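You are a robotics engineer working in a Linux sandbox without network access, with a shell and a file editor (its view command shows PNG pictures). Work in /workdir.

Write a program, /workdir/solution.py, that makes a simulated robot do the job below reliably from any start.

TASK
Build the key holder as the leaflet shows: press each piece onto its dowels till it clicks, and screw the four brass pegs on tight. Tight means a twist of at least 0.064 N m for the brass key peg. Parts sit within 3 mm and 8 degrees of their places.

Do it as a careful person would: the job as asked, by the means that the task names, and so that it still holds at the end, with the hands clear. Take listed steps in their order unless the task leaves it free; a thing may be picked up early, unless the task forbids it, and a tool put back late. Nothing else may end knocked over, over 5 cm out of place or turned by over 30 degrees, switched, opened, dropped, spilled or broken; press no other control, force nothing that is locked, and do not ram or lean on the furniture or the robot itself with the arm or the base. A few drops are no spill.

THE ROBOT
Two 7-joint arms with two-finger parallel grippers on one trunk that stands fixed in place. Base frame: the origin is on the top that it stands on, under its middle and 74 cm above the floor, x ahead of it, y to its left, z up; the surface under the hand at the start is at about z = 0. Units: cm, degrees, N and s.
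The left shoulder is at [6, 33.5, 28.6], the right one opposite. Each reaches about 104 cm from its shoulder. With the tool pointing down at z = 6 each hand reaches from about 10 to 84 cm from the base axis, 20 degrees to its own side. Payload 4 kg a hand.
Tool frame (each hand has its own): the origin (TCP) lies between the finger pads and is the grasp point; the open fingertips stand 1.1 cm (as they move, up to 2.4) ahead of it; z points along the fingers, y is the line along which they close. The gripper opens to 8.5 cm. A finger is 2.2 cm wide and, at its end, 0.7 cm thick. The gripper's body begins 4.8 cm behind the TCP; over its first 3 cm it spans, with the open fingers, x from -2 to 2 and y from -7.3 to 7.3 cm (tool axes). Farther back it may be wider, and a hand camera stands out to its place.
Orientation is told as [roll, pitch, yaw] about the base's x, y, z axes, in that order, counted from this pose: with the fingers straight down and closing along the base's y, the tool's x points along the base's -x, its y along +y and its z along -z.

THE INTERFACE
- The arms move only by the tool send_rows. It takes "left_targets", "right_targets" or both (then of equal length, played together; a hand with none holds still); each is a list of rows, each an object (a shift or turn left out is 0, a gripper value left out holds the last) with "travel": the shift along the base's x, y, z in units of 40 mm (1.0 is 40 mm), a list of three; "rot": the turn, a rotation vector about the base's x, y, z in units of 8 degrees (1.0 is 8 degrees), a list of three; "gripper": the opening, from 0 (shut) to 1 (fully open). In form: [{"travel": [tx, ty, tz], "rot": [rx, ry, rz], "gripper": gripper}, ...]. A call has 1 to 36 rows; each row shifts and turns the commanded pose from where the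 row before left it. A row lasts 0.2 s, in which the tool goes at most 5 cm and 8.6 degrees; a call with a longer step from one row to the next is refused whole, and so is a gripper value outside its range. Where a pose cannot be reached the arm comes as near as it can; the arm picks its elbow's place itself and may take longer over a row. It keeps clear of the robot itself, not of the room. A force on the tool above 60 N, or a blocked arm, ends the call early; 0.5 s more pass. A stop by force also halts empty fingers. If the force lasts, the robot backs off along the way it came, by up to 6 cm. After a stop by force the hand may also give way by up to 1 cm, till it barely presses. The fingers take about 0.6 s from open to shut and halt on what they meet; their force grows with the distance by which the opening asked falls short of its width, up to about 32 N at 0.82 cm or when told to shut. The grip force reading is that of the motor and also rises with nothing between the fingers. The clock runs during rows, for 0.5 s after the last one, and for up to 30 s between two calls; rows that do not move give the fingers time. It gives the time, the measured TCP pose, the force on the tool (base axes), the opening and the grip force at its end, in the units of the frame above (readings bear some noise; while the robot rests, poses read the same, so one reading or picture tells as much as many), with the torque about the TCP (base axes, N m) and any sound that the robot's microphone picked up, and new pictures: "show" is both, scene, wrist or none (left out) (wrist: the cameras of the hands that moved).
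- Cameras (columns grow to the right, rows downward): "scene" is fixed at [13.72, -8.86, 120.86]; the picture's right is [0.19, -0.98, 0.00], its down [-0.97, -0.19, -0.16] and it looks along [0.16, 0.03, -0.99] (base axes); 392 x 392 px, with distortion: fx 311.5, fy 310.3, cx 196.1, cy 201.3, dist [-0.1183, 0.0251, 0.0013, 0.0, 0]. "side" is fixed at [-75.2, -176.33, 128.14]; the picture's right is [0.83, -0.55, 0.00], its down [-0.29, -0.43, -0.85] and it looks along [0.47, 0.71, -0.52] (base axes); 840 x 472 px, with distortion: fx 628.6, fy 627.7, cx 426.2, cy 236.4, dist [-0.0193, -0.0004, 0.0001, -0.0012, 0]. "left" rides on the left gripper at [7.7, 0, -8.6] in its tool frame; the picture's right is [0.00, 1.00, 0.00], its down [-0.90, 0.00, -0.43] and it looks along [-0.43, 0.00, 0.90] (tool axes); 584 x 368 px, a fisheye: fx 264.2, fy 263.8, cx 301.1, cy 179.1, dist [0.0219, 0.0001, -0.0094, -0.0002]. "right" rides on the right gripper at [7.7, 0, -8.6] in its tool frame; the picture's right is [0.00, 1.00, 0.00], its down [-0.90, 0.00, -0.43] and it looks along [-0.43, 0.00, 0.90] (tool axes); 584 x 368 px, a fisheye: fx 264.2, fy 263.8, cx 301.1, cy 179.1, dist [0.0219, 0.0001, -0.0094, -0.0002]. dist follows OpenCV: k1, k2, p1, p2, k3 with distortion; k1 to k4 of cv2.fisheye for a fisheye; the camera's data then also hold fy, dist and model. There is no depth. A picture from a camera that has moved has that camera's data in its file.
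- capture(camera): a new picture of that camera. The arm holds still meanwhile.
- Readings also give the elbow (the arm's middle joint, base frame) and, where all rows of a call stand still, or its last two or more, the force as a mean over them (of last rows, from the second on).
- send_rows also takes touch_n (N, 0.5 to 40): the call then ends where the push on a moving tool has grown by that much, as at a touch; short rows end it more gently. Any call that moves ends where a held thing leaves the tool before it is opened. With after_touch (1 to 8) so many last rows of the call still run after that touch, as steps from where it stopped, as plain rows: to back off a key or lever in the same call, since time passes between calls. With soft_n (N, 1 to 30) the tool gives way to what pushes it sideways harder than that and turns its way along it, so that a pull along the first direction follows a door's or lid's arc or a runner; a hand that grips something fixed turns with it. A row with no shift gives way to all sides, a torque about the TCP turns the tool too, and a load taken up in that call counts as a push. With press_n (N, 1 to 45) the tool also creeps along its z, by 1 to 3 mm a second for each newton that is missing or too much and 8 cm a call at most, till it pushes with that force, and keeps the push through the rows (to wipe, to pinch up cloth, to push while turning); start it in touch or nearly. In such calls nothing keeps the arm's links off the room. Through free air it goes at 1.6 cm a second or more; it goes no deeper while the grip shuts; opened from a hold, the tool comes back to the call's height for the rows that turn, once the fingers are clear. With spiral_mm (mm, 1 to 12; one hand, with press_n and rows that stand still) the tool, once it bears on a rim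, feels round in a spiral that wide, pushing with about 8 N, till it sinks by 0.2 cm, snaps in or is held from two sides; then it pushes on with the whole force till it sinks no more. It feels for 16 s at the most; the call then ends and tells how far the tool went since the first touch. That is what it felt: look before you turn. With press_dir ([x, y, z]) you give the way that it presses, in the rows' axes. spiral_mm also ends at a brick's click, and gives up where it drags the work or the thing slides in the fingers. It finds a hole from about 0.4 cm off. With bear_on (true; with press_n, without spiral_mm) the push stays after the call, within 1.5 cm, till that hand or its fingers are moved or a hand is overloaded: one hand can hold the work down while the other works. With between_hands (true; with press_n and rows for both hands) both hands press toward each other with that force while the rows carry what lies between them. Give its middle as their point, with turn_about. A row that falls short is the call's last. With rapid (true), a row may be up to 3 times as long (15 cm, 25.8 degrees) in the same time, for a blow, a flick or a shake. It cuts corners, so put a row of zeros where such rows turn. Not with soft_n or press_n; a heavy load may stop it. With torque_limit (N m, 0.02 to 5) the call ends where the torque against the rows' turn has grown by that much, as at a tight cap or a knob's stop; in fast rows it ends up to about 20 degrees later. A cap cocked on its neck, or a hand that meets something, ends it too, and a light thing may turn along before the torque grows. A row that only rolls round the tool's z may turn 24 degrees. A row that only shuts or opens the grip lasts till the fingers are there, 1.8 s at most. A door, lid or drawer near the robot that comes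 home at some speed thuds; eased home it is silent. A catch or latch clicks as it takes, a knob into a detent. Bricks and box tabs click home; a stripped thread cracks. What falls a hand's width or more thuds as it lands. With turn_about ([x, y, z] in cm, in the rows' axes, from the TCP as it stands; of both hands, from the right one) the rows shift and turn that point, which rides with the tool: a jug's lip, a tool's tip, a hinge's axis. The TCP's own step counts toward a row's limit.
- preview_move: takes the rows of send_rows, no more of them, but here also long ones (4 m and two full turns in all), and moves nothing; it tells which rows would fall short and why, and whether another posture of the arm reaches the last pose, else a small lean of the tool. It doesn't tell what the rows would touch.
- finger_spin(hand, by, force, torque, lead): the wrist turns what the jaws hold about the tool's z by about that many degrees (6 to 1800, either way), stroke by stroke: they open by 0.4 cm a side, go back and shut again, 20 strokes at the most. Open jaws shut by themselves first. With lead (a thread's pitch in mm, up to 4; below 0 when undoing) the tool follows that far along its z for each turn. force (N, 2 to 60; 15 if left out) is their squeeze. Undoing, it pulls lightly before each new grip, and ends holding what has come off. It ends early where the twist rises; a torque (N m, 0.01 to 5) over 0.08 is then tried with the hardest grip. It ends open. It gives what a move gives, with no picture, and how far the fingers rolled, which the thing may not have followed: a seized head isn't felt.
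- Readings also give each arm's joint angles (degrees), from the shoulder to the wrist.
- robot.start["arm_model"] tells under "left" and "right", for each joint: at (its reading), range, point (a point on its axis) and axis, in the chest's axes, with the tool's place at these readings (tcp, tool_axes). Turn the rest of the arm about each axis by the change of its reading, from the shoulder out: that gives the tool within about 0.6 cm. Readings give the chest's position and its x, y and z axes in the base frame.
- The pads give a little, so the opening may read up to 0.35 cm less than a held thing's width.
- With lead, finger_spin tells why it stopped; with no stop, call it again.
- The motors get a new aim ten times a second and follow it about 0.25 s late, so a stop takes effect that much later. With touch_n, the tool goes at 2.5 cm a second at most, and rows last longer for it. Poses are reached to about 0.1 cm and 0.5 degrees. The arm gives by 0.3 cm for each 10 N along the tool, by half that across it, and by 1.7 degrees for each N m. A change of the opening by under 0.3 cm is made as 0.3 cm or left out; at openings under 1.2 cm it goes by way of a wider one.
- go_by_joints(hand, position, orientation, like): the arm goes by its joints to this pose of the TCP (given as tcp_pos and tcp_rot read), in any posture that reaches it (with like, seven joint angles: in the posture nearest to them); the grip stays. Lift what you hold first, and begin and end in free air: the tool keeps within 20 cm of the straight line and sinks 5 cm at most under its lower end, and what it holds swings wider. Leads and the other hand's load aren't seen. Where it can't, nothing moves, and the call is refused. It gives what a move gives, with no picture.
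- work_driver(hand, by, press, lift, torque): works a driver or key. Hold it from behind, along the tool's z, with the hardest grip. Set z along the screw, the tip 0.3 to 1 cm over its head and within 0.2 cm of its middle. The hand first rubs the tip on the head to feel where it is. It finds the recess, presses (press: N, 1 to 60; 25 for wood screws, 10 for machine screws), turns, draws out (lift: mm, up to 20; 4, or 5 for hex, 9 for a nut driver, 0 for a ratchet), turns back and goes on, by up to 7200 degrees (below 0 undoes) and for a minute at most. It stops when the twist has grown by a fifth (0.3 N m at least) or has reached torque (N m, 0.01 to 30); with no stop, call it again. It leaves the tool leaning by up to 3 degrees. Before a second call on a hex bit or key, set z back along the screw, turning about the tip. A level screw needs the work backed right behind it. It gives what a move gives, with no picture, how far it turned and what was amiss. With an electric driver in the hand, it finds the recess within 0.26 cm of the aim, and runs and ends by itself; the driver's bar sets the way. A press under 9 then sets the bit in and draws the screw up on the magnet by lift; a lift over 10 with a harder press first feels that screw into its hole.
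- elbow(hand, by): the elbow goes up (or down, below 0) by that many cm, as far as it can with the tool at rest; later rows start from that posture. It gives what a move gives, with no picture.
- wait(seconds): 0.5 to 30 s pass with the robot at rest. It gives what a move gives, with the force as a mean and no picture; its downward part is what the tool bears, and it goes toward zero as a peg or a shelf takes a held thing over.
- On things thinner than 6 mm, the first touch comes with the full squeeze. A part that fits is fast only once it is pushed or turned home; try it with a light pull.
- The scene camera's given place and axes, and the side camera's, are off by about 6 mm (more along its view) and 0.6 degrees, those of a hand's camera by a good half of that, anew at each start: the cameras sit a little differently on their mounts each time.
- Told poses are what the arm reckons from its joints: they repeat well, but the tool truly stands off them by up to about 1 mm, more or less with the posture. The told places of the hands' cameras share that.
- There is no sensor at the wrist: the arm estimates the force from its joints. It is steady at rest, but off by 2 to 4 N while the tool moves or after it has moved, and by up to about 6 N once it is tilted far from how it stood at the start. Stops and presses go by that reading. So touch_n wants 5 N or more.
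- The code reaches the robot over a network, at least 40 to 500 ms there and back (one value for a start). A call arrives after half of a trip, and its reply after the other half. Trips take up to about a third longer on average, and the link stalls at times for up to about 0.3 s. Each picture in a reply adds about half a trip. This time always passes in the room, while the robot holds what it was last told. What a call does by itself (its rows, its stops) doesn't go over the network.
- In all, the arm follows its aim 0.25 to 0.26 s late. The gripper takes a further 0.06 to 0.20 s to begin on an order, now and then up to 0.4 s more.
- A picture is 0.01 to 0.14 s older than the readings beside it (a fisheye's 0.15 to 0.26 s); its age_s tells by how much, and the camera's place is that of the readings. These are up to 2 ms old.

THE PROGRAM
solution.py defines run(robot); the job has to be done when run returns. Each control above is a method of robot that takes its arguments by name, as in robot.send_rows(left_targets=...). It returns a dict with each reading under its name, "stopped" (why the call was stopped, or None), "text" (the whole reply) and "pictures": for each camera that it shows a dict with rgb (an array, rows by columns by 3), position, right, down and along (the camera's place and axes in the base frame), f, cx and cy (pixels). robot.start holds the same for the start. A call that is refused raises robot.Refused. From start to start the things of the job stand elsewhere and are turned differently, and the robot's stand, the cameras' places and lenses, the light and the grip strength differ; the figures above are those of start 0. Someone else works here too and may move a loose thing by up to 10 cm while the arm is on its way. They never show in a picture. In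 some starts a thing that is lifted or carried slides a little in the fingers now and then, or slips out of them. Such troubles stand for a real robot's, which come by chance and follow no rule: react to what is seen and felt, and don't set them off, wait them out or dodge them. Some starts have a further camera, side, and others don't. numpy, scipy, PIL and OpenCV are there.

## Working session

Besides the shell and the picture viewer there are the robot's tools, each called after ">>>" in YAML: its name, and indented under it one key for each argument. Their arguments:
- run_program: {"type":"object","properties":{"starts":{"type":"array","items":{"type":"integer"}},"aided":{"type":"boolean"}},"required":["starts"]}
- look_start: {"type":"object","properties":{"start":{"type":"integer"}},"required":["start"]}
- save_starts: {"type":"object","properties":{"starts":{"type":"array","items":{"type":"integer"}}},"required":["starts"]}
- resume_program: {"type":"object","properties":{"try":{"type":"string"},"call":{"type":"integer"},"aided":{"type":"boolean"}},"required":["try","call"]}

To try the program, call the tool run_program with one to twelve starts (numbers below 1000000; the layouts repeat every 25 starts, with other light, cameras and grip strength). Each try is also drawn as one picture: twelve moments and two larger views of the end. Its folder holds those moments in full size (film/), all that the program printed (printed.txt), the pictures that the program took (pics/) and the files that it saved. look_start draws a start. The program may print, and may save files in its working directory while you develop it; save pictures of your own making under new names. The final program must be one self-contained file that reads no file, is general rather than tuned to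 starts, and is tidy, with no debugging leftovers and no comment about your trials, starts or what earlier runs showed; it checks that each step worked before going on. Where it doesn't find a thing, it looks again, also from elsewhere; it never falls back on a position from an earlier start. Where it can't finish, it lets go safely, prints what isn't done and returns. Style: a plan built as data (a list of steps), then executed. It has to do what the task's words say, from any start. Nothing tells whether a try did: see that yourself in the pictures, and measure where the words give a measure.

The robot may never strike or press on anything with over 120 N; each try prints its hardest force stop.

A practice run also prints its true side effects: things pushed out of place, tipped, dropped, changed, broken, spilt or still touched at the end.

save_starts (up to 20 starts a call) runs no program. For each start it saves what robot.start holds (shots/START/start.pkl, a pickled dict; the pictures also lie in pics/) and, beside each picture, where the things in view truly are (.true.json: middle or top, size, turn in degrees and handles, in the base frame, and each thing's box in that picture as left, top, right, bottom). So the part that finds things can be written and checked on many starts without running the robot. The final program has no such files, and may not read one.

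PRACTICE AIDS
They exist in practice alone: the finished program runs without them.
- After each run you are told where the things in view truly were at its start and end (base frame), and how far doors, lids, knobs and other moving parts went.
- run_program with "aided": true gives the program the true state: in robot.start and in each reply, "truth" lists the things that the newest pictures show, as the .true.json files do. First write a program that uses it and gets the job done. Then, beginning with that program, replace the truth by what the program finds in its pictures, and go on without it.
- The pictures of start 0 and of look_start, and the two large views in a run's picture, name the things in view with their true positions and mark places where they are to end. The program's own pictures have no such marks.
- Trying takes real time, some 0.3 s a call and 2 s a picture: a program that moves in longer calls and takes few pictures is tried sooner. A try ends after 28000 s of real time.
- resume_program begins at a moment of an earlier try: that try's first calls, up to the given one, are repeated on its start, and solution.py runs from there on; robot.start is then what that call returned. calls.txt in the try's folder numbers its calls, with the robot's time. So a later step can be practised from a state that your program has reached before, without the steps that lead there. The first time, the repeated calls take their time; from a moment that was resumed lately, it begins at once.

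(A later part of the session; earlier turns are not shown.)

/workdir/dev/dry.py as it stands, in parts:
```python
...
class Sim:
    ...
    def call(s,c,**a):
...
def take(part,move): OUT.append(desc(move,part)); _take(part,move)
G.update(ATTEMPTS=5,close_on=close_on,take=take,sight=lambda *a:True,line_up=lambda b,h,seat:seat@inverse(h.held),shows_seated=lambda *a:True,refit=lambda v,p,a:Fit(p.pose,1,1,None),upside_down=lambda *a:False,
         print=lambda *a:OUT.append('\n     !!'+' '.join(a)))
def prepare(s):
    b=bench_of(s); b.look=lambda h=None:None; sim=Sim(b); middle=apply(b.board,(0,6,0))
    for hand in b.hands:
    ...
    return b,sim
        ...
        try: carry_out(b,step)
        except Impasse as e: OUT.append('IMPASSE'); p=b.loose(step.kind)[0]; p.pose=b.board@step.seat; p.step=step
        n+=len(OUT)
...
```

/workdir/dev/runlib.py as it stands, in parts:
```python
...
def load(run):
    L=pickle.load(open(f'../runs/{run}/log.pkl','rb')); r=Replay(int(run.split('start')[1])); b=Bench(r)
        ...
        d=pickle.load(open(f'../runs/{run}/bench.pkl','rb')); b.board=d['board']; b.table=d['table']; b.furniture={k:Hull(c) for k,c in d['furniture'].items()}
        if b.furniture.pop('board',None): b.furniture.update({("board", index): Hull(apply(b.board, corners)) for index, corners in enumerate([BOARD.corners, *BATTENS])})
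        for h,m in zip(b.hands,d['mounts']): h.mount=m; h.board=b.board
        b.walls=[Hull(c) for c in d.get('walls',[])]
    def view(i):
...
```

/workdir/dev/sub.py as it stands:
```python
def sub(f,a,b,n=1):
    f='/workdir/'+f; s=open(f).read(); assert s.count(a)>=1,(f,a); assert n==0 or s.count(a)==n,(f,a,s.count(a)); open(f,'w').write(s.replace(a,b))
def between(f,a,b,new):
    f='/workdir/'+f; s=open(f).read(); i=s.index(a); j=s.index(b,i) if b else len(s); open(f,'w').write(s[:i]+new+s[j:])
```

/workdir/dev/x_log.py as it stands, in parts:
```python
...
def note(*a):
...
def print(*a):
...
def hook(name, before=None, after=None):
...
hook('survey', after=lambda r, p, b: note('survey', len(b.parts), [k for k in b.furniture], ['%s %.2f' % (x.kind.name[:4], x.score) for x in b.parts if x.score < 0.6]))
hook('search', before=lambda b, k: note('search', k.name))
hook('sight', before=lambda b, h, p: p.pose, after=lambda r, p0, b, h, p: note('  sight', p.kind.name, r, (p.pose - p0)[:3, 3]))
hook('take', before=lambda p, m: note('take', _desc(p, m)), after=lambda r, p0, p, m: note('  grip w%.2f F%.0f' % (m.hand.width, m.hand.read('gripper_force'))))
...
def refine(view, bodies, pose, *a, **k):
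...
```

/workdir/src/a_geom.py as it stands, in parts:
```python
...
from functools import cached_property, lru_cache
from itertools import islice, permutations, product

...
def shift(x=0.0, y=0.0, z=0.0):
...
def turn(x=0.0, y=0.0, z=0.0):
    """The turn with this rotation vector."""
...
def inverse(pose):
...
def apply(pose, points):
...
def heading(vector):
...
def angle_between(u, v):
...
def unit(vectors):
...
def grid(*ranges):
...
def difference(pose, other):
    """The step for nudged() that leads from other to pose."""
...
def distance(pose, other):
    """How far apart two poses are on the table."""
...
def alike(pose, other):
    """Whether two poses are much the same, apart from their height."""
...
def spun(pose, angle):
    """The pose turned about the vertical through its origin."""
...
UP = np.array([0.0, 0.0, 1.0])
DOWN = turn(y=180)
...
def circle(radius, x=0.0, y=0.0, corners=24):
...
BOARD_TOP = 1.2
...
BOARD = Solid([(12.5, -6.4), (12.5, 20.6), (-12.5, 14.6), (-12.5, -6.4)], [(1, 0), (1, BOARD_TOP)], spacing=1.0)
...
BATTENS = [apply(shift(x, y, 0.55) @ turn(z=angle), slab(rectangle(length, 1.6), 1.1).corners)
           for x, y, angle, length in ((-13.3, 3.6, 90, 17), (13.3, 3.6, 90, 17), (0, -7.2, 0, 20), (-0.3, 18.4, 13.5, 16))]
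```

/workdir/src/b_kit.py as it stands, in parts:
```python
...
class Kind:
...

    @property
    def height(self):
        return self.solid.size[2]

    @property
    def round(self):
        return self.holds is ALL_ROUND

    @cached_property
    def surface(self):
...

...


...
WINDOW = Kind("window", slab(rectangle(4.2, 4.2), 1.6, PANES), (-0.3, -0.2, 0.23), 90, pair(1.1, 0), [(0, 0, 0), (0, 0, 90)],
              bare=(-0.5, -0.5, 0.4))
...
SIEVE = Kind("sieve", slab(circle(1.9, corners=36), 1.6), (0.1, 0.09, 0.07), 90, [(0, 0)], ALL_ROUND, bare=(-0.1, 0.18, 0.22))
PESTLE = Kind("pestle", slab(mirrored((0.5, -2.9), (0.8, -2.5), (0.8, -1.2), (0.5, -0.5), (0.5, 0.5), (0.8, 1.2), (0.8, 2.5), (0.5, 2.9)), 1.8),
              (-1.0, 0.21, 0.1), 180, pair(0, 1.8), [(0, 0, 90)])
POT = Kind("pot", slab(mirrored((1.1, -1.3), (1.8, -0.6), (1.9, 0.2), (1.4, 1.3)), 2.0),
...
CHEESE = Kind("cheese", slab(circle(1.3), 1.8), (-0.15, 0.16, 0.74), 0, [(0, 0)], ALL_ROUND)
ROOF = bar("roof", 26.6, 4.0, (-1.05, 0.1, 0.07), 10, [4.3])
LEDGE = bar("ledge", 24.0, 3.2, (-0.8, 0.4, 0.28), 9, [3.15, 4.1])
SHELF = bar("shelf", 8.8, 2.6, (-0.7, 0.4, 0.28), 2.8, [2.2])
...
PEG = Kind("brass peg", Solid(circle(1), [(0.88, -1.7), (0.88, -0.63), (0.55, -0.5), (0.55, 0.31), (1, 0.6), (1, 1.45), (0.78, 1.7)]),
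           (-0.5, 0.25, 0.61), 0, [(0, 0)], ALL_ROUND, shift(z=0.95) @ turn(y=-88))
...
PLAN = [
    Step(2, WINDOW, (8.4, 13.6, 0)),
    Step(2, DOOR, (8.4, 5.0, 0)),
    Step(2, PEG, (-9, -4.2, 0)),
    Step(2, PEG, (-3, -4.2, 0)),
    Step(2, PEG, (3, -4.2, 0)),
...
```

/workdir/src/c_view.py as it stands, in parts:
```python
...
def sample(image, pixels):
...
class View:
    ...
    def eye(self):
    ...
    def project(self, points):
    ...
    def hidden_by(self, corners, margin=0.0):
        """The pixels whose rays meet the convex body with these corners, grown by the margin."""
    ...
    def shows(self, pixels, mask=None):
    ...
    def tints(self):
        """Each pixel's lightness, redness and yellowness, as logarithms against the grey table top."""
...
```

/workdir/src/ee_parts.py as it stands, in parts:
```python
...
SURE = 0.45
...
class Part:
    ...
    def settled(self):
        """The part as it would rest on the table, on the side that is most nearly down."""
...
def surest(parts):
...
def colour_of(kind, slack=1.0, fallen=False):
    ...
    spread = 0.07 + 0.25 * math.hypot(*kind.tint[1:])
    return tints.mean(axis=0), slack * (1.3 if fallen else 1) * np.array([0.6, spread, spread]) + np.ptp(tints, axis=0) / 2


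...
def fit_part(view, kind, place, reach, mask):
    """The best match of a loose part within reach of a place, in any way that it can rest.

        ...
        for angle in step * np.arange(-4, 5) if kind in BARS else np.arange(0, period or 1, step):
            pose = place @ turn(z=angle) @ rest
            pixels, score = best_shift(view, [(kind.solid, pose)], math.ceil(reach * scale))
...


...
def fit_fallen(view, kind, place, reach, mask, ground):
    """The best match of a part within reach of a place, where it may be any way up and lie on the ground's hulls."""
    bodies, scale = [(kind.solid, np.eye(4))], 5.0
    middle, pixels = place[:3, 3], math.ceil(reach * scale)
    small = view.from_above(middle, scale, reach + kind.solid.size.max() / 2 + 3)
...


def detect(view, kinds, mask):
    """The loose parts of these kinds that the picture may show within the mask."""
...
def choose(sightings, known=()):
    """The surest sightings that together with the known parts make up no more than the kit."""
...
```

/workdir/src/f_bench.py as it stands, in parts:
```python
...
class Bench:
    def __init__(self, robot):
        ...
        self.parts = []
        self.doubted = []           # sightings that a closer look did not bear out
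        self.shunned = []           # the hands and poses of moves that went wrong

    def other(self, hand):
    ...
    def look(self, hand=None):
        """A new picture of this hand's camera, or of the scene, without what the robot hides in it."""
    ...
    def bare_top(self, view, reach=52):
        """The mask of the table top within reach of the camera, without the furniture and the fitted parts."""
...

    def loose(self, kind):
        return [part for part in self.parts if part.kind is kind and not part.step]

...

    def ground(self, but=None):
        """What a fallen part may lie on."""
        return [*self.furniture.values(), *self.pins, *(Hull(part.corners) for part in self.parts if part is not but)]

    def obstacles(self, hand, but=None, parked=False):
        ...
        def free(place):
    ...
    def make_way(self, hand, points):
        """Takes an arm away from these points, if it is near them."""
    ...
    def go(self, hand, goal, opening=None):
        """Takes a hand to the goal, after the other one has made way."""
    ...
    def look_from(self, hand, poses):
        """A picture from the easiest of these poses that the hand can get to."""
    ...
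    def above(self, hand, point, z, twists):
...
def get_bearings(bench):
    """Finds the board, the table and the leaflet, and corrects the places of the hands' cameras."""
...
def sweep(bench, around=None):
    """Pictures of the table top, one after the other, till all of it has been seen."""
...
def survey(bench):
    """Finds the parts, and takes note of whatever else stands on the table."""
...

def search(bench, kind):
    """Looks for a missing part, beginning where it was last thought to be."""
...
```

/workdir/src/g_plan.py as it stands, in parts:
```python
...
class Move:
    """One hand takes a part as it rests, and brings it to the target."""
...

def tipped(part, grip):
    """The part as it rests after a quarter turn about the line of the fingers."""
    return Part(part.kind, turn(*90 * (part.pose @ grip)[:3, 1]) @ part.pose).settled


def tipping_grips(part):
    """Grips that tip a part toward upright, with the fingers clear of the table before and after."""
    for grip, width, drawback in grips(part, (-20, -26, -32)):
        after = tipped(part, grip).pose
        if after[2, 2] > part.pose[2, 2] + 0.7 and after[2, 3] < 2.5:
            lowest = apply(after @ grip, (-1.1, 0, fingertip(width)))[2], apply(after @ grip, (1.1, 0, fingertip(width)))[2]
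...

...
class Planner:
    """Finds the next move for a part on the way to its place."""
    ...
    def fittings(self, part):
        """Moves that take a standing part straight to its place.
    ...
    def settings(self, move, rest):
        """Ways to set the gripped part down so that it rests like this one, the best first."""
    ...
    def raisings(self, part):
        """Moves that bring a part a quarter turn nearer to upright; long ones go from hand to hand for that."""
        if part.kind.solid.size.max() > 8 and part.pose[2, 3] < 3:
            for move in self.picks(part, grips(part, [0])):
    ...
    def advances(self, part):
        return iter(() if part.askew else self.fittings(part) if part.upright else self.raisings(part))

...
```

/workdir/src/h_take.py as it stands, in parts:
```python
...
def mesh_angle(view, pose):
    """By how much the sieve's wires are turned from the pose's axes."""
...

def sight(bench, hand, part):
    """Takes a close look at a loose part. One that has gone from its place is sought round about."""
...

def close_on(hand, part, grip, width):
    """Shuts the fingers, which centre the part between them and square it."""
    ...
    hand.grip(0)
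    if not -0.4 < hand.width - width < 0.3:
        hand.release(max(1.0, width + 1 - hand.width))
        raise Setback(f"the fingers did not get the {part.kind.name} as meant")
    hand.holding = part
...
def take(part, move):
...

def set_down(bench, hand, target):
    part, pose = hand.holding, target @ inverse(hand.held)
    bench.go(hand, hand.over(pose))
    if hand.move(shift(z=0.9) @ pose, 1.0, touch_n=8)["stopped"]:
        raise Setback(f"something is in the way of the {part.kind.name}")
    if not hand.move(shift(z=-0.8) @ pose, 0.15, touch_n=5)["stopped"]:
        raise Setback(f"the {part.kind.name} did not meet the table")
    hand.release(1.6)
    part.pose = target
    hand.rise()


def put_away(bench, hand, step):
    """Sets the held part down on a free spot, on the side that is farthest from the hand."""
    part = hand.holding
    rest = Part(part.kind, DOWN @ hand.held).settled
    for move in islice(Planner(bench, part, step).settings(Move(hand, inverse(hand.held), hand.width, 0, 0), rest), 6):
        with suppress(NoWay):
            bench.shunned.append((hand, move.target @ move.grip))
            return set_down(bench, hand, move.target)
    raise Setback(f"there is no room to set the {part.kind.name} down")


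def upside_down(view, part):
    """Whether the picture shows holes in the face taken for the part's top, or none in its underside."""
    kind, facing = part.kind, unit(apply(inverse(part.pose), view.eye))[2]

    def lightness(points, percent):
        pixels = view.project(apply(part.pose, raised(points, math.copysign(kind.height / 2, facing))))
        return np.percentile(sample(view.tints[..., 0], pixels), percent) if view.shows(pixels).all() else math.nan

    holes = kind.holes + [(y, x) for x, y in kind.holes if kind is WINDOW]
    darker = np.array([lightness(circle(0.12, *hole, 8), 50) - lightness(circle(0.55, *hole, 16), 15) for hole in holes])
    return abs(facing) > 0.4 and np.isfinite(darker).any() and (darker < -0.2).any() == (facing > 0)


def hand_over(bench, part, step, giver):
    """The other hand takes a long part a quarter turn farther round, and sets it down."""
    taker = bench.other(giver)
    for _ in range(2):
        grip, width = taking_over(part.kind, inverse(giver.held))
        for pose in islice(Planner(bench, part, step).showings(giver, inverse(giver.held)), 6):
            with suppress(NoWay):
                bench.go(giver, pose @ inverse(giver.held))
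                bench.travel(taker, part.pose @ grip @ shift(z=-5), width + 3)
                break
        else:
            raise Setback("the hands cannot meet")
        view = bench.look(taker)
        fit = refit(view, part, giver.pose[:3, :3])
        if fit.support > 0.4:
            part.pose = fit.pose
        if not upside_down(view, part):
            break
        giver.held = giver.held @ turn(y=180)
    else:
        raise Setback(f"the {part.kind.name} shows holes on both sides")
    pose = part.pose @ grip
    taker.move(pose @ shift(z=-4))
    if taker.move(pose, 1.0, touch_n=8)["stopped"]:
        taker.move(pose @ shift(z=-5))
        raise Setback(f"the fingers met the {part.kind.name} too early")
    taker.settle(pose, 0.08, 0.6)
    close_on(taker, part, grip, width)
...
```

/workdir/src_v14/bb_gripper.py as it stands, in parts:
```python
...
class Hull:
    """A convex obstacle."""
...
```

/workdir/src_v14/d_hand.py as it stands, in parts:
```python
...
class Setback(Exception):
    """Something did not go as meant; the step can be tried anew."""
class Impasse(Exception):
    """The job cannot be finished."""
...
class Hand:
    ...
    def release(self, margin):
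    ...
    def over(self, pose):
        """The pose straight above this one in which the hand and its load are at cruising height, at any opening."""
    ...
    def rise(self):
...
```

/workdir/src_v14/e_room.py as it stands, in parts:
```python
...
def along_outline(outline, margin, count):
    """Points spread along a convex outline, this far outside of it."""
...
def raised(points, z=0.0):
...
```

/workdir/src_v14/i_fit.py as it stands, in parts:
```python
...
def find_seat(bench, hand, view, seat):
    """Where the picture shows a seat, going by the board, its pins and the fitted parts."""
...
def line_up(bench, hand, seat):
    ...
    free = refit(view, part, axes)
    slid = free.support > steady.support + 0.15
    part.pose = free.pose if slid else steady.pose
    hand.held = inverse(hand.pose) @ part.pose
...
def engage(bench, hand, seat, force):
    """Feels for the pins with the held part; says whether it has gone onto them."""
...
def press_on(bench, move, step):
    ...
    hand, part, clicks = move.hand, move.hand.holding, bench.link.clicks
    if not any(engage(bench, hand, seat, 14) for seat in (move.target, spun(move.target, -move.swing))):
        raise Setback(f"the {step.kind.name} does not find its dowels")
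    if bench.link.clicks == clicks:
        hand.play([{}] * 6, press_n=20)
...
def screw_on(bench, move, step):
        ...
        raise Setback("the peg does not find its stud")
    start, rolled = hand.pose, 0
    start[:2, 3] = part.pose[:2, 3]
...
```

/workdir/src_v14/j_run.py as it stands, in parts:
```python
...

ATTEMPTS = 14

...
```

```bash
cd /workdir; cat > /tmp/ed4.py <<'EOF'
import sys; sys.path.insert(0,'/workdir/dev')
from sub import *
sub('src/b_kit.py','(-1.0, 0.21, 0.1), 180','(-0.85, 0.19, 0.09), 180')
sub('src/b_kit.py','4.0, (-1.05, 0.1, 0.07)','4.0, (-0.95, 0.09, 0.06)')
sub('src/b_kit.py','3.2, (-0.8, 0.4, 0.28)','3.2, (-0.68, 0.4, 0.27)')
sub('src/ee_parts.py','np.array([0.6, spread, spread])','np.array([0.65, spread, spread])')
sub('src/ee_parts.py','''    @property
    def upright(self):
        return self.pose[2, 2] > 0.9
''','''    @property
    def place(self):
        """Its pose without its tilt."""
        return shift(*self.pose[:3, 3]) @ turn(z=heading(self.pose[:3, 0]))

    @property
    def upright(self):
        return self.settled.pose[2, 2] > 0.9
''')
sub('src/ee_parts.py','pose = place @ turn(z=angle) @ rest','pose = shift(z=-place[2, 3]) @ place @ turn(z=angle) @ rest')
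sub('src/ee_parts.py','''    middle, pixels = place[:3, 3], math''','''    middle, pixels = np.r_[place[:2, 3], min(place[2, 3], 2.5)], math''')
# --- search
sub('src/f_bench.py','''        self.doubted = []           # sightings that a closer look did not bear out
''','''        self.lost = {}              # for each kind, the part that went missing last
        self.doubted = []           # sightings that a closer look did not bear out
''')
sub('src/f_bench.py','''    def loose(self, kind):''','''    def lose(self, part):
        self.parts.remove(part)
        self.lost[part.kind] = part

    def blank(self, view, kind):
        """Takes the known parts of this kind out of the picture."""
        for part in self.parts:
            if part.kind is kind:
                view.free &= ~view.hidden_by(part.corners)

    def loose(self, kind):''')
sub('src/f_bench.py','''    def ground(self, but=None):
        """What a fallen part may lie on."""
        return [*self.furniture.values(), *self.pins, *(Hull(part.corners) for part in self.parts if part is not but)]
''','''    def ground(self):
        """What a fallen part may lie on."""
        return [*self.furniture.values(), *self.pins, *(Hull(part.corners) for part in self.parts)]
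''')
between('src/f_bench.py','def search(bench, kind):',None,'''def finds(bench, kind):
    """Lists of what may be a missing part: first where it was lost, then all over the table, at last any way up."""
    lost, views = bench.lost.get(kind), []
    point = lost.pose[:3, 3] * (1, 1, 0) if lost else None
    hands = sorted(bench.hands, key=lambda hand: distance(hand.pose, lost.pose)) if lost else ()
    close = (bench.look_from(hand, bench.above(hand, point, 16, range(60, 301, 30))) for hand in hands)
    for view in filter(None, chain(close, sweep(bench, point))):
        bench.blank(view, kind)
        mask = bench.bare_top(view)
        views.append((view, mask))
        found = detect(view, [kind], mask)
        if lost and lost.fallen and len(views) < 5 and view.shows(view.project(point)):
            found.append(fit_fallen(view, kind, lost.place, 9, mask, bench.ground()))
        yield found
    cells = apply(bench.board, raised(grid(*(np.arange(low + 8, high, 15.0) for low, high in zip(*bench.table))), 1.5))
    for cell in sorted(cells, key=lambda cell: math.dist(cell, bench.board[:3, 3] if point is None else point)):
        view, mask = min(views, key=lambda entry: math.dist(entry[0].eye, cell) + 100 * (not entry[0].shows(entry[0].project(cell))))
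        if math.dist(view.eye, cell) < 50:
            yield [fit_fallen(view, kind, shift(*cell) @ turn(z=heading(lost.pose[:3, 0]) if lost else 0), 9, mask, bench.ground())]


def search(bench, kind):
    """Looks for a missing part till one is found."""
    known = len(bench.parts)
    for _ in range(2):
        for found in finds(bench, kind):
            for part in found:
                part.score *= 0.8 ** sum(kind is other.kind and distance(part.pose, other.pose) < 2 for other in bench.doubted)
                part.fallen |= kind in bench.lost and bench.lost[kind].fallen
            bench.parts = choose([part for part in found if part.score > SURE], bench.parts)
            if len(bench.parts) > known:
                return
        bench.doubted.clear()
    raise Impasse(f"the {kind.name} is not to be seen")
''')
sub('src/a_geom.py','from itertools import islice,','from itertools import chain, islice,')
# --- planner
between('src/g_plan.py','def tipped(','def tipping_grips','''def tipped(part, grip):
    """The part as it rests after a quarter turn about the line of the fingers."""
    pose = part.settled.pose
    return Part(part.kind, turn(*90 * (pose @ grip)[:3, 1]) @ pose).settled


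''')
sub('src/g_plan.py','after[2, 2] > part.pose[2, 2] + 0.7','after[2, 2] > part.settled.pose[2, 2] + 0.7')
sub('src/g_plan.py','''        return iter(() if part.askew else self.fittings(part) if part.upright else self.raisings(part))''','''        return self.raisings(part) if not part.upright else iter(() if part.askew else self.fittings(part))''')
sub('src/g_plan.py','> 8 and part.pose[2, 3] < 3:','> 8 and part.settled.pose[2, 3] < 3:')
# --- take
between('src/h_take.py','def upside_down(','def hand_over(','')
between('src/h_take.py','def sight(','def close_on(','''def upside_down(view, part):
    """Whether the picture shows holes in the face taken for the part's top, or none in its underside."""
    kind, facing = part.kind, unit(apply(inverse(part.pose), view.eye))[2]

    def lightness(points, percent):
        pixels = view.project(apply(part.pose, raised(points, math.copysign(kind.height / 2, facing))))
        return np.percentile(sample(view.tints[..., 0], pixels), percent) if view.shows(pixels).all() else math.nan

    holes = kind.holes + [(y, x) for x, y in kind.holes if kind is WINDOW]
    darker = np.array([lightness(circle(0.12, *hole, 8), 50) - lightness(circle(0.55, *hole, 16), 15) for hole in holes])
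    return abs(facing) > 0.4 and np.isfinite(darker).any() and (darker < -0.2).any() == (facing > 0)


def examine(bench, view, part):
    """What a close picture shows of a part: at its place as it should rest, or else any way up, or else round about."""
    kind, mask = part.kind, bench.bare_top(view)
    seen = fit_part(view, kind, part.place, 1.5, mask)
    if part.fallen or seen.score < SURE:
        odd = fit_fallen(view, kind, part.place, 2.5, mask, bench.ground())
        seen = surest([seen, replace(odd, score=odd.score - 0.08), *detect(view, [kind], mask)])
    seen.fallen |= part.fallen
    if seen.fallen and kind is not PEG:
        if seen.pose[:3, 2] @ part.pose[:3, 2] < 0:
            seen.pose = seen.pose @ turn(y=180)
        if upside_down(view, seen):
            seen.pose = seen.pose @ turn(y=180)
    if seen.fallen and seen.upright and not seen.askew:
        seen = fit_part(view, kind, seen.place, 0.6, mask)
    if kind is SIEVE and not seen.fallen:
        seen.pose = spun(seen.pose, mesh_angle(view, seen.pose))
    return seen


def sight(bench, hand, part):
    """Takes a close look at a loose part, and gives it as it is now, or None if it has gone."""
    view = bench.look(hand)
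    bench.lose(part)
    bench.blank(view, part.kind)
    seen = examine(bench, view, part)
    if seen.score < 0.3 or distance(seen.pose, part.pose) > 3:
        print(f"The {part.kind.name} is not where it was.")
        bench.doubted.append(part)
    if seen.score < 0.3:
        return None
    bench.parts.append(seen)
    return seen


def approach(bench, step):
    """Brings a hand over a part for this step; gives the part, and a move that a close look bears out."""
    seen = None
    for _ in range(8):
        if not bench.loose(step.kind):
            search(bench, step.kind)
        parts = sorted(bench.loose(step.kind), key=lambda part: (
            part is not bench.parts[-1], not part.upright, distance(part.pose, bench.board @ step.seat)))
        for part, move in ((part, move) for part in parts for move in islice(Planner(bench, part, step).moves(), 8)):
            lookout = move.hand.over(part.pose @ move.grip)
            if part is seen and alike(lookout, move.hand.pose):
                return part, move
            with suppress(NoWay):
                bench.go(move.hand, lookout, move.opening)
                break
            bench.shunned.append((move.hand, lookout))
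        else:
            bench.lose(parts[0])
            bench.doubted.append(parts[0])
            raise Setback(f"no hand can get at the {step.kind.name}")
        seen = sight(bench, move.hand, part)
    raise Setback(f"the {step.kind.name} is not to be made out")


''')
sub('src/h_take.py','''    if not -0.4 < hand.width - width < 0.3:
        hand.release(max(1.0, width + 1 - hand.width))
''','''    if hand.width < 0.5 or abs(hand.width - width + 0.05) > (1.0 if part.fallen else 0.35):
        hand.release(max(1.0, width + 1 - hand.width))
        part.fallen = True
''')
between('src/h_take.py','def set_down(','def hand_over(','''def set_down(bench, hand, target):
    part, pose = hand.holding, target @ inverse(hand.held)
    bench.go(hand, hand.over(pose))
    early = hand.move(shift(z=0.9) @ pose, 1.0, touch_n=8)["stopped"]
    if early and not part.fallen:
        part.fallen = True
        raise Setback(f"something is in the way of the {part.kind.name}")
    if early or not hand.move(shift(z=-0.8) @ pose, 0.15, touch_n=5)["stopped"]:
        part.fallen = True
    hand.release(1.6)
    part.pose = target
    hand.rise()


def put_away(bench, hand, step):
    """Sets the held part down on a free spot, on the side that is farthest from the hand."""
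    part = hand.holding
    rest = Part(part.kind, DOWN @ hand.held).settled
    moves = islice(Planner(bench, part, step).settings(Move(hand, inverse(hand.held), hand.width, 0, 0), rest), 16)
    for move in sorted(moves, key=lambda move: move.cost):
        with suppress(NoWay):
            bench.shunned.append((hand, move.target @ move.grip))
            return set_down(bench, hand, move.target)
    raise Setback(f"there is no room to set the {part.kind.name} down")


''')
# --- fit
sub('src/i_fit.py','''    slid = free.support > steady.support + 0.15
''','''    slid = free.support > steady.support + 0.15 and np.abs(difference(free.pose, steady.pose) / (0.3, 0.3, 0.3, 3, 3, 3)).max() > 1
''')
between('src/i_fit.py','    start, rolled = hand.pose, 0',None,'''    start, rolled, stops = hand.pose, 0, 0
    start[:2, 3] = part.pose[:2, 3]
    hand.holding, part.fallen = None, True
    while rolled < 1800:
        reply = bench.link.call("finger_spin", hand=hand.name, by=move.swing, force=20, torque=0.12, lead=1.0)
        rolled += reply["fingers rolled"]
        tight = "twist" in (reply["stopped"] or "")
        stops += bool(reply["stopped"])
        if tight and rolled > 900 or stops > 2:
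            break
        hand.move(shift(z=-min(rolled, 1080) / 3600) @ start, swing=8.5)
    hand.rise()
    if not tight:
        raise Setback("the peg does not come tight")


def shows_seated(bench, hand, view, step):
    """Whether the picture shows the step's part on its seat."""
    with suppress(Setback):
        seat = find_seat(bench, hand, view, bench.board @ step.seat)
        blockers = [(part.kind.solid, part.pose) for part in bench.parts if part.step and part.step is not step]
        fit = refine(view, [(step.kind.solid, np.eye(4))], seat, (0.2, 0.2, 0, 0, 0, 3), blockers=blockers)
        return fit.support > 0.35 and np.abs(difference(fit.pose, seat) / (0.3, 0.3, 0.3, 8, 8, 8)).max() < 1
    return False


def fit(bench, move, step):
    """Fits the held part, and checks from above, and if need be from other sides, that it sits on its seat."""
    hand, part = move.hand, move.hand.holding
    (screw_on if step.kind is PEG else press_on)(bench, move, step)
    part.pose, part.step = bench.board @ step.seat, step
    others = (bench.look_from(hand, bench.above(hand, part.pose[:3, 3], 12, (twist, twist + 30))) for twist in (75, 165, 255))
    if not any(shows_seated(bench, hand, view, step) for view in filter(None, chain([bench.look(hand)], others))):
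        part.step, part.fallen = None, True
        raise Setback(f"the {step.kind.name} does not sit on its seat")
''')
sub('src/i_fit.py','def fit(bench, move, step):','def mount(bench, move, step):')
sub('src/i_fit.py','def mount(bench, move, step):','def attach(bench, move, step):')
sub('src/i_fit.py','''    if not any(engage(bench, hand, seat, 14) for seat in (move.target, spun(move.target, -move.swing))):
''','''    if not any(engage(bench, hand, seat, 14) for seat in (move.target, spun(move.target, -move.swing))):
        part.fallen = True
''')
between('src/j_run.py','ATTEMPTS = 14',None,'''ATTEMPTS = 30


def advance(bench, step):
    """Makes one move with a part for this step; says whether the part is now fitted."""
    part, move = approach(bench, step)
    poses = [pose @ move.grip for pose in (part.pose, move.target) if pose is not None]
    try:
        take(part, move)
        if move.aim == "hand over":
            hand_over(bench, part, step, move.hand)
        elif move.aim == "set down":
            set_down(bench, move.hand, move.target)
        else:
            attach(bench, move, step)
    except Setback:
        bench.shunned += [(move.hand, pose) for pose in poses]
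        raise
    return part.step is not None


def recover(bench, step):
    """Leaves both hands empty and clear of the work."""
    for hand in bench.hands:
        if hand.holding and hand.width < 0.5:
            hand.holding.fallen = True
            bench.lose(hand.holding)
            hand.holding = None
        hand.rise()
        if hand.holding:
            put_away(bench, hand, step)


def carry_out(bench, step):
    bench.shunned.clear()
    for _ in range(ATTEMPTS):
        try:
            recover(bench, step)
            if advance(bench, step):
                return
        except Setback as setback:
            print(f"Trying again, as {setback}.")
    raise Impasse(f"the {step.kind.name} could not be fitted")


def stand_clear(bench, step):
    """Sets down what is still held, and takes both hands away from the work."""
    for _ in range(3):
        with suppress(Setback):
            recover(bench, step)
            for hand in bench.hands:
                bench.make_way(hand, apply(bench.board, raised(BOARD.outline)))
            return


def run(robot):
    bench, left = Bench(robot), list(PLAN)
    try:
        get_bearings(bench)
        survey(bench)
        for step in PLAN:
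            carry_out(bench, step)
            left.remove(step)
    except (Impasse, Setback) as reason:
        print(f"Stopping, as {reason}.")
    if bench.table is not None:
        stand_clear(bench, (left or PLAN)[0])
    print("Not done: " + ", ".join(step.kind.name for step in left) + "." if left else "The key holder is built.")
''')
sub('dev/x_log.py',"after=lambda r, p0, b, h, p: note('  sight', p.kind.name, r, (p.pose - p0)[:3, 3]))","after=lambda r, p0, b, h, p: note('  sight', p.kind.name, r and ('%.2f' % r.score, (r.pose - p0)[:3, 3], 'FALLEN tilt %.0f' % angle_between(r.pose[:3, 2], UP) if r.fallen else '')))")
sub('dev/x_log.py',"hook('search', before=lambda b, k: note('search', k.name))","hook('search', before=lambda b, k: note('search', k.name), after=lambda r, p0, b, k: note('  found', '%.2f' % b.parts[-1].score, b.parts[-1].pose[:3, 3], round(angle_between(b.parts[-1].pose[:3, 2], UP))))")
sub('dev/dry.py','sight=lambda *a:True','sight=lambda b,h,p:(b.parts.remove(p),b.parts.append(p),p)[2],search=nosearch')
sub('dev/dry.py','OUT=[]','''def nosearch(b,k): b.parts.append(b.lost[k])
OUT=[]''')
sub('dev/dry.py',"p=b.loose(step.kind)[0]","p=(b.loose(step.kind) or [nosearch(b,step.kind) or b.parts[-1]])[0]")
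EOF
python /tmp/ed4.py; dev/build.sh src/[a-y]*.py dev/x_log.py; cat dev/t32.py | head -40
```

```text
2149 /workdir/solution.py
from runlib import *
import t9
def bench_of(s):
    r=Replay(s); b=Bench(r); b.board=t9.board_of(s); b.table=(np.array([-67,-34]),np.array([67,52]))
    V=[]
    for c,h in (('scene',None),('left',b.hands[0]),('right',b.hands[1])): r.pic=r.start['pictures'][c]; V.append(b.look(h))
    note_surroundings(b,V); b.table=(np.array([-67,-34]),np.array([67,52]))
    outline = np.r_[BOARD.outline, along_outline(BOARD.outline, 1.8, 5)]
    b.furniture["board"] = Hull(apply(b.board, np.r_[raised(outline), raised(outline, BOARD_TOP)]))
    b.furniture['mug']=Hull(apply(b.board,drum(6,0,10,-52,43.5)))
    b.parts=[Part(kind_of(t),true_pose(t)) for t in t9.truth(s)]
    return b
def desc(m,p):
    a=m.hand.polar(p.pose@m.grip); s='%s%s(r%.0f t%.0f l%.0f'%(m.aim[0].upper(),m.hand.name[0],a[1],a[3],np.linalg.norm(a[4:]))
    if m.target is not None: c=m.hand.polar(m.target@m.grip); s+='>t%.0f'%c[3]
    if m.aim=='fit': s+=' low%.2f x%.1f'%(m.grip[2,3]+p.kind.height/2-fingertip(m.width),m.grip[0,3])+(' sw%d'%m.swing if p.kind is PEG else '')
    if m.aim=='set down': s+=' @%.0f,%.0f'%tuple(m.target[:2,3])
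    return s+' c%.0f)'%m.cost
if __name__=='__main__':
  for s in map(int,sys.argv[1:]):
    b=bench_of(s); print('layout',s)
    for step in PLAN:
        t0=time.time(); part=[p for p in b.parts if p.kind is step.kind and not p.step][0]; out=[]
        for _ in range(5):
            pl=Planner(b,part,step); m=next(pl.moves(),None)
            if m is None: out.append('!!!NONE at %s'%part.pose[:2,3]); break
            out.append(desc(m,part))
            if m.aim=='hand over':
                g,w=taking_over(part.kind,m.grip); m=next(pl.settings(Move(b.other(m.hand),g,w,3,0),Part(part.kind,DOWN@inverse(g)).settled),None)
                if m is None: out.append('!!!NOSET'); break
            part.pose=m.target
            if m.aim=='fit': break
        part.pose=b.board@step.seat; part.step=step
        if os.environ.get('ALL') or len(out)>1+(step.kind in (PEG,SHELF)) or 'NO' in out[-1] or m.cost>4 or time.time()-t0>4: print('  %-10s %4.1fs'%(step.kind.name,time.time()-t0),' '.join(out),flush=True)
```

```bash
cd /workdir/dev; python - <<'EOF'
import sys; sys.path.insert(0,'/workdir/dev')
from sub import *
sub('dev/t32.py','''    outline = np.r_[BOARD.outline, along_outline(BOARD.outline, 1.8, 5)]
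    b.furniture["board"] = Hull(apply(b.board, np.r_[raised(outline), raised(outline, BOARD_TOP)]))
''','''    b.furniture.update({("board", index): Hull(apply(b.board, corners)) for index, corners in enumerate([BOARD.corners, *BATTENS])})
''')
sub('dev/dry.py',"b.look=lambda h=None:None","b.look=lambda h=None:1")
EOF
(OMP_NUM_THREADS=1 nohup python dry.py 22 5 16 17 18 19 20 21 23 24 10 2 3 > /tmp/dry1.txt 2>&1 &) ; sleep 1; echo started
```

```text
started
```

>>> run_program:
  starts: [4,1]
  aided: true

```text
start 4: the program ran to its end; ended at 1567 s after 798 calls; force stops 0; side effects: none; picture: runs/015_start4/film.png
truly, at the start (base frame, cm): miniature ledge middle [37.0, 25.0, 1.6], turned -17.0 degrees; miniature roof middle [35.5, -14.0, 2.0], turned -14.0 degrees; miniature shelf middle [21.5, 35.7, 0.7], turned -12.0 degrees; miniature stove middle [21.3, 48.9, 1.1], turned 8.0 degrees; miniature pot middle [43.7, 36.9, 1.0], turned -140.0 degrees; miniature mortar middle [57.9, 33.4, 1.1], turned -161.0 degrees; miniature pestle middle [57.1, 40.8, 0.9], turned -92.0 degrees; miniature door middle [36.4, 45.6, 0.8], turned 149.0 degrees; miniature window middle [23.5, -34.4, 0.8], turned -47.0 degrees; miniature water jar middle [19.9, -26.0, 1.0], turned -30.0 degrees; miniature cheese middle [46.5, -39.7, 0.9], turned 118.0 degrees; miniature sieve middle [40.9, -37.6, 0.8], turned 2.0 degrees; brass key peg middle [21.6, -47.4, 1.0], turned -39.0 degrees; brass key peg middle [33.8, -44.0, 1.0], turned -127.0 degrees; brass key peg middle [27.5, -24.6, 1.0], turned -90.0 degrees; brass key peg middle [51.0, -44.1, 1.0], turned 1.0 degrees
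truly, at the end (base frame, cm): miniature ledge middle [37.0, 25.0, 1.6], turned -17.0 degrees; miniature roof middle [35.5, -14.0, 2.0], turned -14.0 degrees; miniature shelf middle [21.5, 35.7, 0.7], turned -12.0 degrees; miniature stove middle [21.3, 48.9, 1.1], turned 8.0 degrees; miniature pot middle [43.7, 36.9, 1.0], turned -140.0 degrees; miniature mortar middle [57.9, 33.4, 1.1], turned -161.0 degrees; miniature pestle middle [57.1, 40.8, 0.9], turned -92.0 degrees; miniature door middle [30.1, -1.9, 2.6], turned 89.0 degrees; miniature window middle [38.7, -2.0, 2.3], turned 90.0 degrees; miniature water jar middle [19.9, -26.0, 1.0], turned -30.0 degrees; miniature cheese middle [46.5, -39.7, 0.9], turned 118.0 degrees; miniature sieve middle [40.9, -37.6, 0.8], turned 2.0 degrees; brass key peg middle [21.6, -47.4, 1.0], turned -39.0 degrees; brass key peg middle [41.5, -24.0, 1.7], turned 41.0 degrees; brass key peg middle [21.2, 15.6, 4.3], turned -103.0 degrees; brass key peg middle [51.0, -44.1, 1.0], turned 1.0 degrees
t37 Looking from elsewhere: the left hand finds no free way.
t499 Trying again, as the brass peg does not sit in the fingers as it was taken.
t542 Trying again, as the board is not to be made out.
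t576 Trying again, as the board is not to be made out.
t611 Trying again, as the board is not to be made out.
t655 Trying again, as the brass peg does not sit in the fingers as it was taken.
t687 Trying again, as the brass peg does not sit in the fingers as it was taken.
t718 Trying again, as the board is not to be made out.
t749 Trying again, as the board is not to be made out.
t782 Trying again, as the board is not to be made out.
t815 Trying again, as the board is not to be made out.
t846 Trying again, as the board is not to be made out.
t880 Trying again, as the board is not to be made out.
t916 Trying again, as the brass peg does not sit in the fingers as it was taken.
t954 Trying again, as the brass peg does not sit in the fingers as it was taken.
t987 Trying again, as the board is not to be made out.
t1026 Trying again, as the brass peg does not sit in the fingers as it was taken.
t1068 Trying again, as the board is not to be made out.
t1104 Trying again, as the board is not to be made out.
t1141 Trying again, as the board is not to be made out.
t1181 Trying again, as the board is not to be made out.
t1229 Trying again, as the board is not to be made out.
t1282 Trying again, as the board is not to be made out.
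t1315 Trying again, as the board is not to be made out.
t1351 Trying again, as the board is not to be made out.
t1390 Trying again, as the board is not to be made out.
t1424 Trying again, as the board is not to be made out.
t1459 Trying again, as the board is not to be made out.
t1501 Trying again, as the brass peg does not sit in the fingers as it was taken.
t1552 Trying again, as the board is not to be made out.
t1552 Stopping, as the brass peg could not be fitted.
t1567 Not done: brass peg, brass peg, brass peg, sieve, pestle, pot, mortar, stove, roof, ledge, shelf, water jar, c

start 1: the program ran to its end; ended at 2703 s after 1200 calls; force stops 0; side effects: none; picture: runs/015_start1/film.png
truly, at the start (base frame, cm): miniature ledge middle [26.6, 17.9, 1.6], turned 2.0 degrees; miniature roof middle [35.5, -19.0, 2.0], turned -14.0 degrees; miniature shelf middle [26.6, 25.0, 0.7], turned -159.0 degrees; miniature stove middle [23.0, 37.6, 1.1], turned -55.0 degrees; miniature pot middle [15.2, 38.5, 1.0], turned -124.0 degrees; miniature mortar middle [61.3, 29.3, 1.1], turned 58.0 degrees; miniature pestle middle [46.4, 34.8, 0.9], turned -133.0 degrees; miniature door middle [39.3, 25.7, 0.8], turned -160.0 degrees; miniature window middle [25.5, -43.1, 0.8], turned -41.0 degrees; miniature water jar middle [29.6, -51.3, 1.0], turned -146.0 degrees; miniature cheese middle [43.2, -36.8, 0.9], turned 172.0 degrees; miniature sieve middle [62.9, -30.3, 0.8], turned -137.0 degrees; brass key peg middle [36.5, -35.8, 1.0], turned -157.0 degrees; brass key peg middle [14.0, -18.5, 1.0], turned -93.0 degrees; brass key peg middle [44.8, -46.4, 1.0], turned 14.0 degrees; brass key peg middle [34.5, -41.1, 1.0], turned 83.0 degrees
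truly, at the end (base frame, cm): miniature ledge middle [26.6, 17.9, 1.6], turned 2.0 degrees; miniature roof middle [35.5, -19.0, 2.0], turned -14.0 degrees; miniature shelf middle [26.2, 23.8, 0.7], turned -149.0 degrees; miniature stove middle [23.0, 37.6, 1.1], turned -55.0 degrees; miniature pot middle [15.2, 38.5, 1.0], turned -124.0 degrees; miniature mortar middle [61.3, 29.3, 1.1], turned 58.0 degrees; miniature pestle middle [46.4, 34.8, 0.9], turned -133.0 degrees; miniature door middle [30.7, -7.8, 2.8], turned -90.0 degrees; miniature window middle [39.3, -7.8, 2.8], turned 90.0 degrees; miniature water jar middle [29.6, -51.3, 1.0], turned -146.0 degrees; miniature cheese middle [43.2, -36.8, 0.9], turned 172.0 degrees; miniature sieve middle [41.6, 27.2, 0.8], turned 90.0 degrees; brass key peg middle [21.4, 3.6, 3.3], turned -102.0 degrees; brass key peg middle [21.4, 9.6, 3.0], turned -100.0 degrees; brass key peg middle [21.5, -8.4, 3.7], turned 164.0 degrees; brass key peg middle [21.4, -2.4, 3.5], turned -119.0 degrees
204 Trying again, as the fingers met something by the door.
t215 The door is not where it was.
t1019 Trying again, as the peg does not find its stud.
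t1052 Trying again, as the board is not to be made out.
t1093 Trying again, as the board is not to be made out.
t1128 Trying again, as the board is not to be made out.
t1163 Trying again, as the board is not to be made out.
t1199 Trying again, as the board is not to be made out.
t1240 Trying again, as the board is not to be made out.
t1274 Trying again, as the board is not to be made out.
t1311 Trying again, as the brass peg does not sit in the fingers as it was taken.
t1346 Trying again, as the board is not to be made out.
t1570 Trying again, as the board is not to be made out.
t1604 Trying again, as the board is not to be made out.
t1642 Trying again, as the board is not to be made out.
t1678 Trying again, as the board is not to be made out.
t1714 Trying again, as the board is not to be made out.
t1751 Trying again, as the board is not to be made out.
t1788 Trying again, as the board is not to be made out.
t1826 Trying again, as the board is not to be made out.
t1870 Trying again, as the board is not to be made out.
t1907 Trying again, as the board is not to be made out.
t1944 Trying again, as the board is not to be made out.
t1985 Trying again, as the board is not to be made out.
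t2025 Trying again, as the board is not to be made out.
t2063 Trying again, as the board is not to be made out.
t2103 Trying again, as the board is not to be made out.
t2138 Trying again, as the board is not to be made out.
t2178 Trying again, as the board is not to be made out.
t2221 Trying again, as the board is not to be made out.
t2262 Trying again, as the board is not to be made out.
t2299 Trying again, as the board is not to be made out.
t2343 Trying again, as the board is not to be made out.
t2378 Trying again, as the board is not to be made out.
t2415 Trying again, as the board is not to be made out.
t2455 Trying again, as the board is not to be made out.
t2495 Trying again, as the board is not to be made out.
t2533 Trying again, as the board is not to be made out.
t2572 Trying again, as the board is not to be made out.
t2607 Trying again, as the board is not to be made out.
t2651 Trying again, as the board is not to be made out.
t2686 Trying again, as the board is not to be made out.
t2686 Stopping, as the sieve could not be fitted.
t2703 Not done: sieve, pestle, pot, mortar, stove, roof, ledge, shelf, water jar, cheese.
```

```bash
cd /workdir/runs; grep -v "fits \[" 015_start4/notes.txt | cut -c1-190 | sed -n 1,50p; cat /tmp/dry1.txt | cut -c1-300
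```

```text
  27 c23 p9 board [25.52  5.93] -90.04314014251258 (array([-67., -33.]), array([68., 49.])) [array([ 0.22,  0.29, -0.34,  0.1 , -0.43, -0.24]), array([ 0.27,  0.  ,  0.07, -0.27,  0.24,  0.1
  37 c28 p10 PRINT Looking from elsewhere: the left hand finds no free way.
 114 c67 p20 survey 16 [0, 1, 2, 'leaflet', ('board', 0), ('board', 1), ('board', 2), ('board', 3), ('board', 4), (8, 7)] []
 138 c70 p21   sight window ('0.87', array([-0.18,  0.13, -0.  ]), '')
 138 c70 p21 take window set down right at [ 23.66 -34.53   0.8 ] r18 t221 l22 w4.20 -> [ 41.5  -24.08   0.8 ] t181 c1.7
 146 c73 p21   grip w4.22 F30
 157 c79 p21   set down
 159 c82 p22   sight window ('0.91', array([-0.07, -0.09,  0.  ]), '')
 159 c82 p22 take window fit right at [ 41.43 -24.17   0.8 ] r37 t181 l0 w4.20 -> [39.11 -2.48  2.  ] t133 c-1.7
 166 c85 p22   grip w4.22 F29
 173 c90 p23   line_up held [-0.23  0.03  0.   -0.    0.    0.53] miss [ 0.2  -0.13  1.18 -0.25  0.05 -0.53]
 185 c100 p23   lower h0.10 F [0.2, 2.1, 2.4]
 188 c101 p23 HEARD snap
 188 c101 p23   press {'press_n': 14, 'spiral_mm': 2.5} went [-0.04 -0.03  0.15] -0.00 F [0.3, 2.0, 2.4] ): SANK
 188 c101 p23   engage True
 191 c104 p24   seated True 0.91/1.00 [ 0.   -0.01 -0.    0.   -0.    0.32]
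 196 c107 p25   sight door ('0.70', array([ 0.06, -0.25,  0.  ]), '')
 196 c107 p25 take door fit left at [36.31 45.39  0.8 ] r33 t217 l0 w4.20 -> [30.51 -2.47  2.  ] t235 c-1.7
 202 c110 p25   grip w4.22 F30
 214 c117 p26   line_up held [ 0.04  0.15  0.   -0.    0.   -0.1 ] miss [-0.03 -0.1   1.21  0.49  0.21 -0.19]
 226 c127 p26   lower h0.04 F [0.0, -1.1, 1.0]
 228 c128 p26 HEARD snap
 228 c128 p26   press {'press_n': 14, 'spiral_mm': 2.5} went [-0.03 -0.01  0.11] -0.00 F [0.0, -1.2, 1.1] : SANK
 228 c128 p26   engage True
 231 c131 p27   seated True 0.79/1.00 [ 0.01 -0.01 -0.    0.   -0.   -0.2 ]
 240 c136 p28   sight brass peg ('0.88', array([ 0.27, -0.05,  0.  ]), '')
 240 c136 p28 take brass peg set down right at [ 27.67 -24.75   0.95] r24 t114 l20 w2.00 -> [ 50.49 -30.09   1.7 ] t246 c7.6
 248 c139 p28   grip w2.01 F30
 265 c147 p28   set down
 270 c150 p29   sight brass peg ('0.80', array([-0.  , -0.17, -0.  ]), '')
 270 c150 p29 take brass peg fit right at [ 50.49 -30.26   1.7 ] r45 t183 l0 w2.00 -> [21.33 14.94  2.9 ] t117 c2.0
 277 c153 p29   grip w1.98 F30
 288 c160 p30   line_up held [-0.18 -0.05 -0.   -0.    0.    0.05] miss [-0.18 -0.05  1.25 -0.1   0.65 -0.1 ]
 296 c168 p30   lower h0.90 F [-1.4, 2.4, 0.7]
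 301 c169 p30   press {'press_n': 8, 'spiral_mm': 2.5} went [0.36 0.01 0.58] 0.00 F [-0.8, -0.4, 1.8] ): SANK
 301 c169 p30   engage True
 412 c187 p30   screwed None 1047.0 ['the twist at the wrist rose to']
 412 c188 p31   seated True 0.84/1.00 [ 0.01 -0.02 -0.    0.    0.    0.15]
 420 c191 p32   sight brass peg ('0.86', array([-0.11,  0.06,  0.  ]), '')
 420 c191 p32 take brass peg set down right at [ 33.93 -44.11   0.95] r31 t108 l20 w2.00 -> [ 53.49 -30.09   1.7 ] t253 c8.2
 429 c195 p32   grip w2.01 F30
 443 c201 p32   set down
 448 c204 p33   sight brass peg ('0.83', array([ 0.07, -0.16,  0.  ]), '')
 448 c204 p33 take brass peg fit right at [ 53.56 -30.24   1.7 ] r48 t177 l0 w2.00 -> [21.32  8.94  2.9 ] t115 c0.2
 458 c210 p33   grip w1.98 F30
 466 c215 p34   line_up held [-0.2  -0.03 -0.   -0.    0.    0.04] miss [ 0.21  0.04  1.31 -0.23 -0.86 -0.26]
 477 c225 p34   lower h0.31 F [-0.2, -0.5, 2.4]
 494 c226 p34   press {'press_n': 8, 'spiral_mm': 2.5} went [0.   0.07 0.13] 0.20 F [-5.2, 0.8, 6.2] 
 496 c227 p34   engage False
 499 c230 p35 PRINT Trying again, as the brass peg does not sit in the fingers as it was taken.
layout 22 moves 25 rows time 450 cpu 61
   5 brass peg bad 0 Sr(r28 t197 l0>t196 @43,-27 c-2) Sr(r37 t196 l0>t105 @43,-27 c-2) Sr(r37 t284 l20>t259 @43,-27 c7) Fr(r38 t181 l0>t119 low1.90 x-0.0 sw120 c3)
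layout 5 moves 26 rows time 442 cpu 71
layout 16 moves 27 rows time 444 cpu 52
layout 17 moves 26 rows time 434 cpu 40
layout 18 moves 25 rows time 416 cpu 38
layout 19 moves 23 rows time 408 cpu 42
layout 20 moves 27 rows time 444 cpu 46
layout 21 moves 26 rows time 455 cpu 37
layout 23 moves 27 rows time 449 cpu 47
layout 24 moves 26 rows time 441 cpu 39
   10 brass peg bad 0 Sr(r24 t133 l20>t248 @35,-24 c8) Sl(r57 t151 l0>t219 @29,-13 c-0) Sr(r31 t242 l20>t279 @29,-13 c10) Fl(r52 t190 l0>t238 low1.90 x-0.0 sw120 c-1)
layout 10 moves 29 rows time 512 cpu 147
layout 2 moves 25 rows time 400 cpu 47
layout 3 moves 27 rows time 467 cpu 58
```

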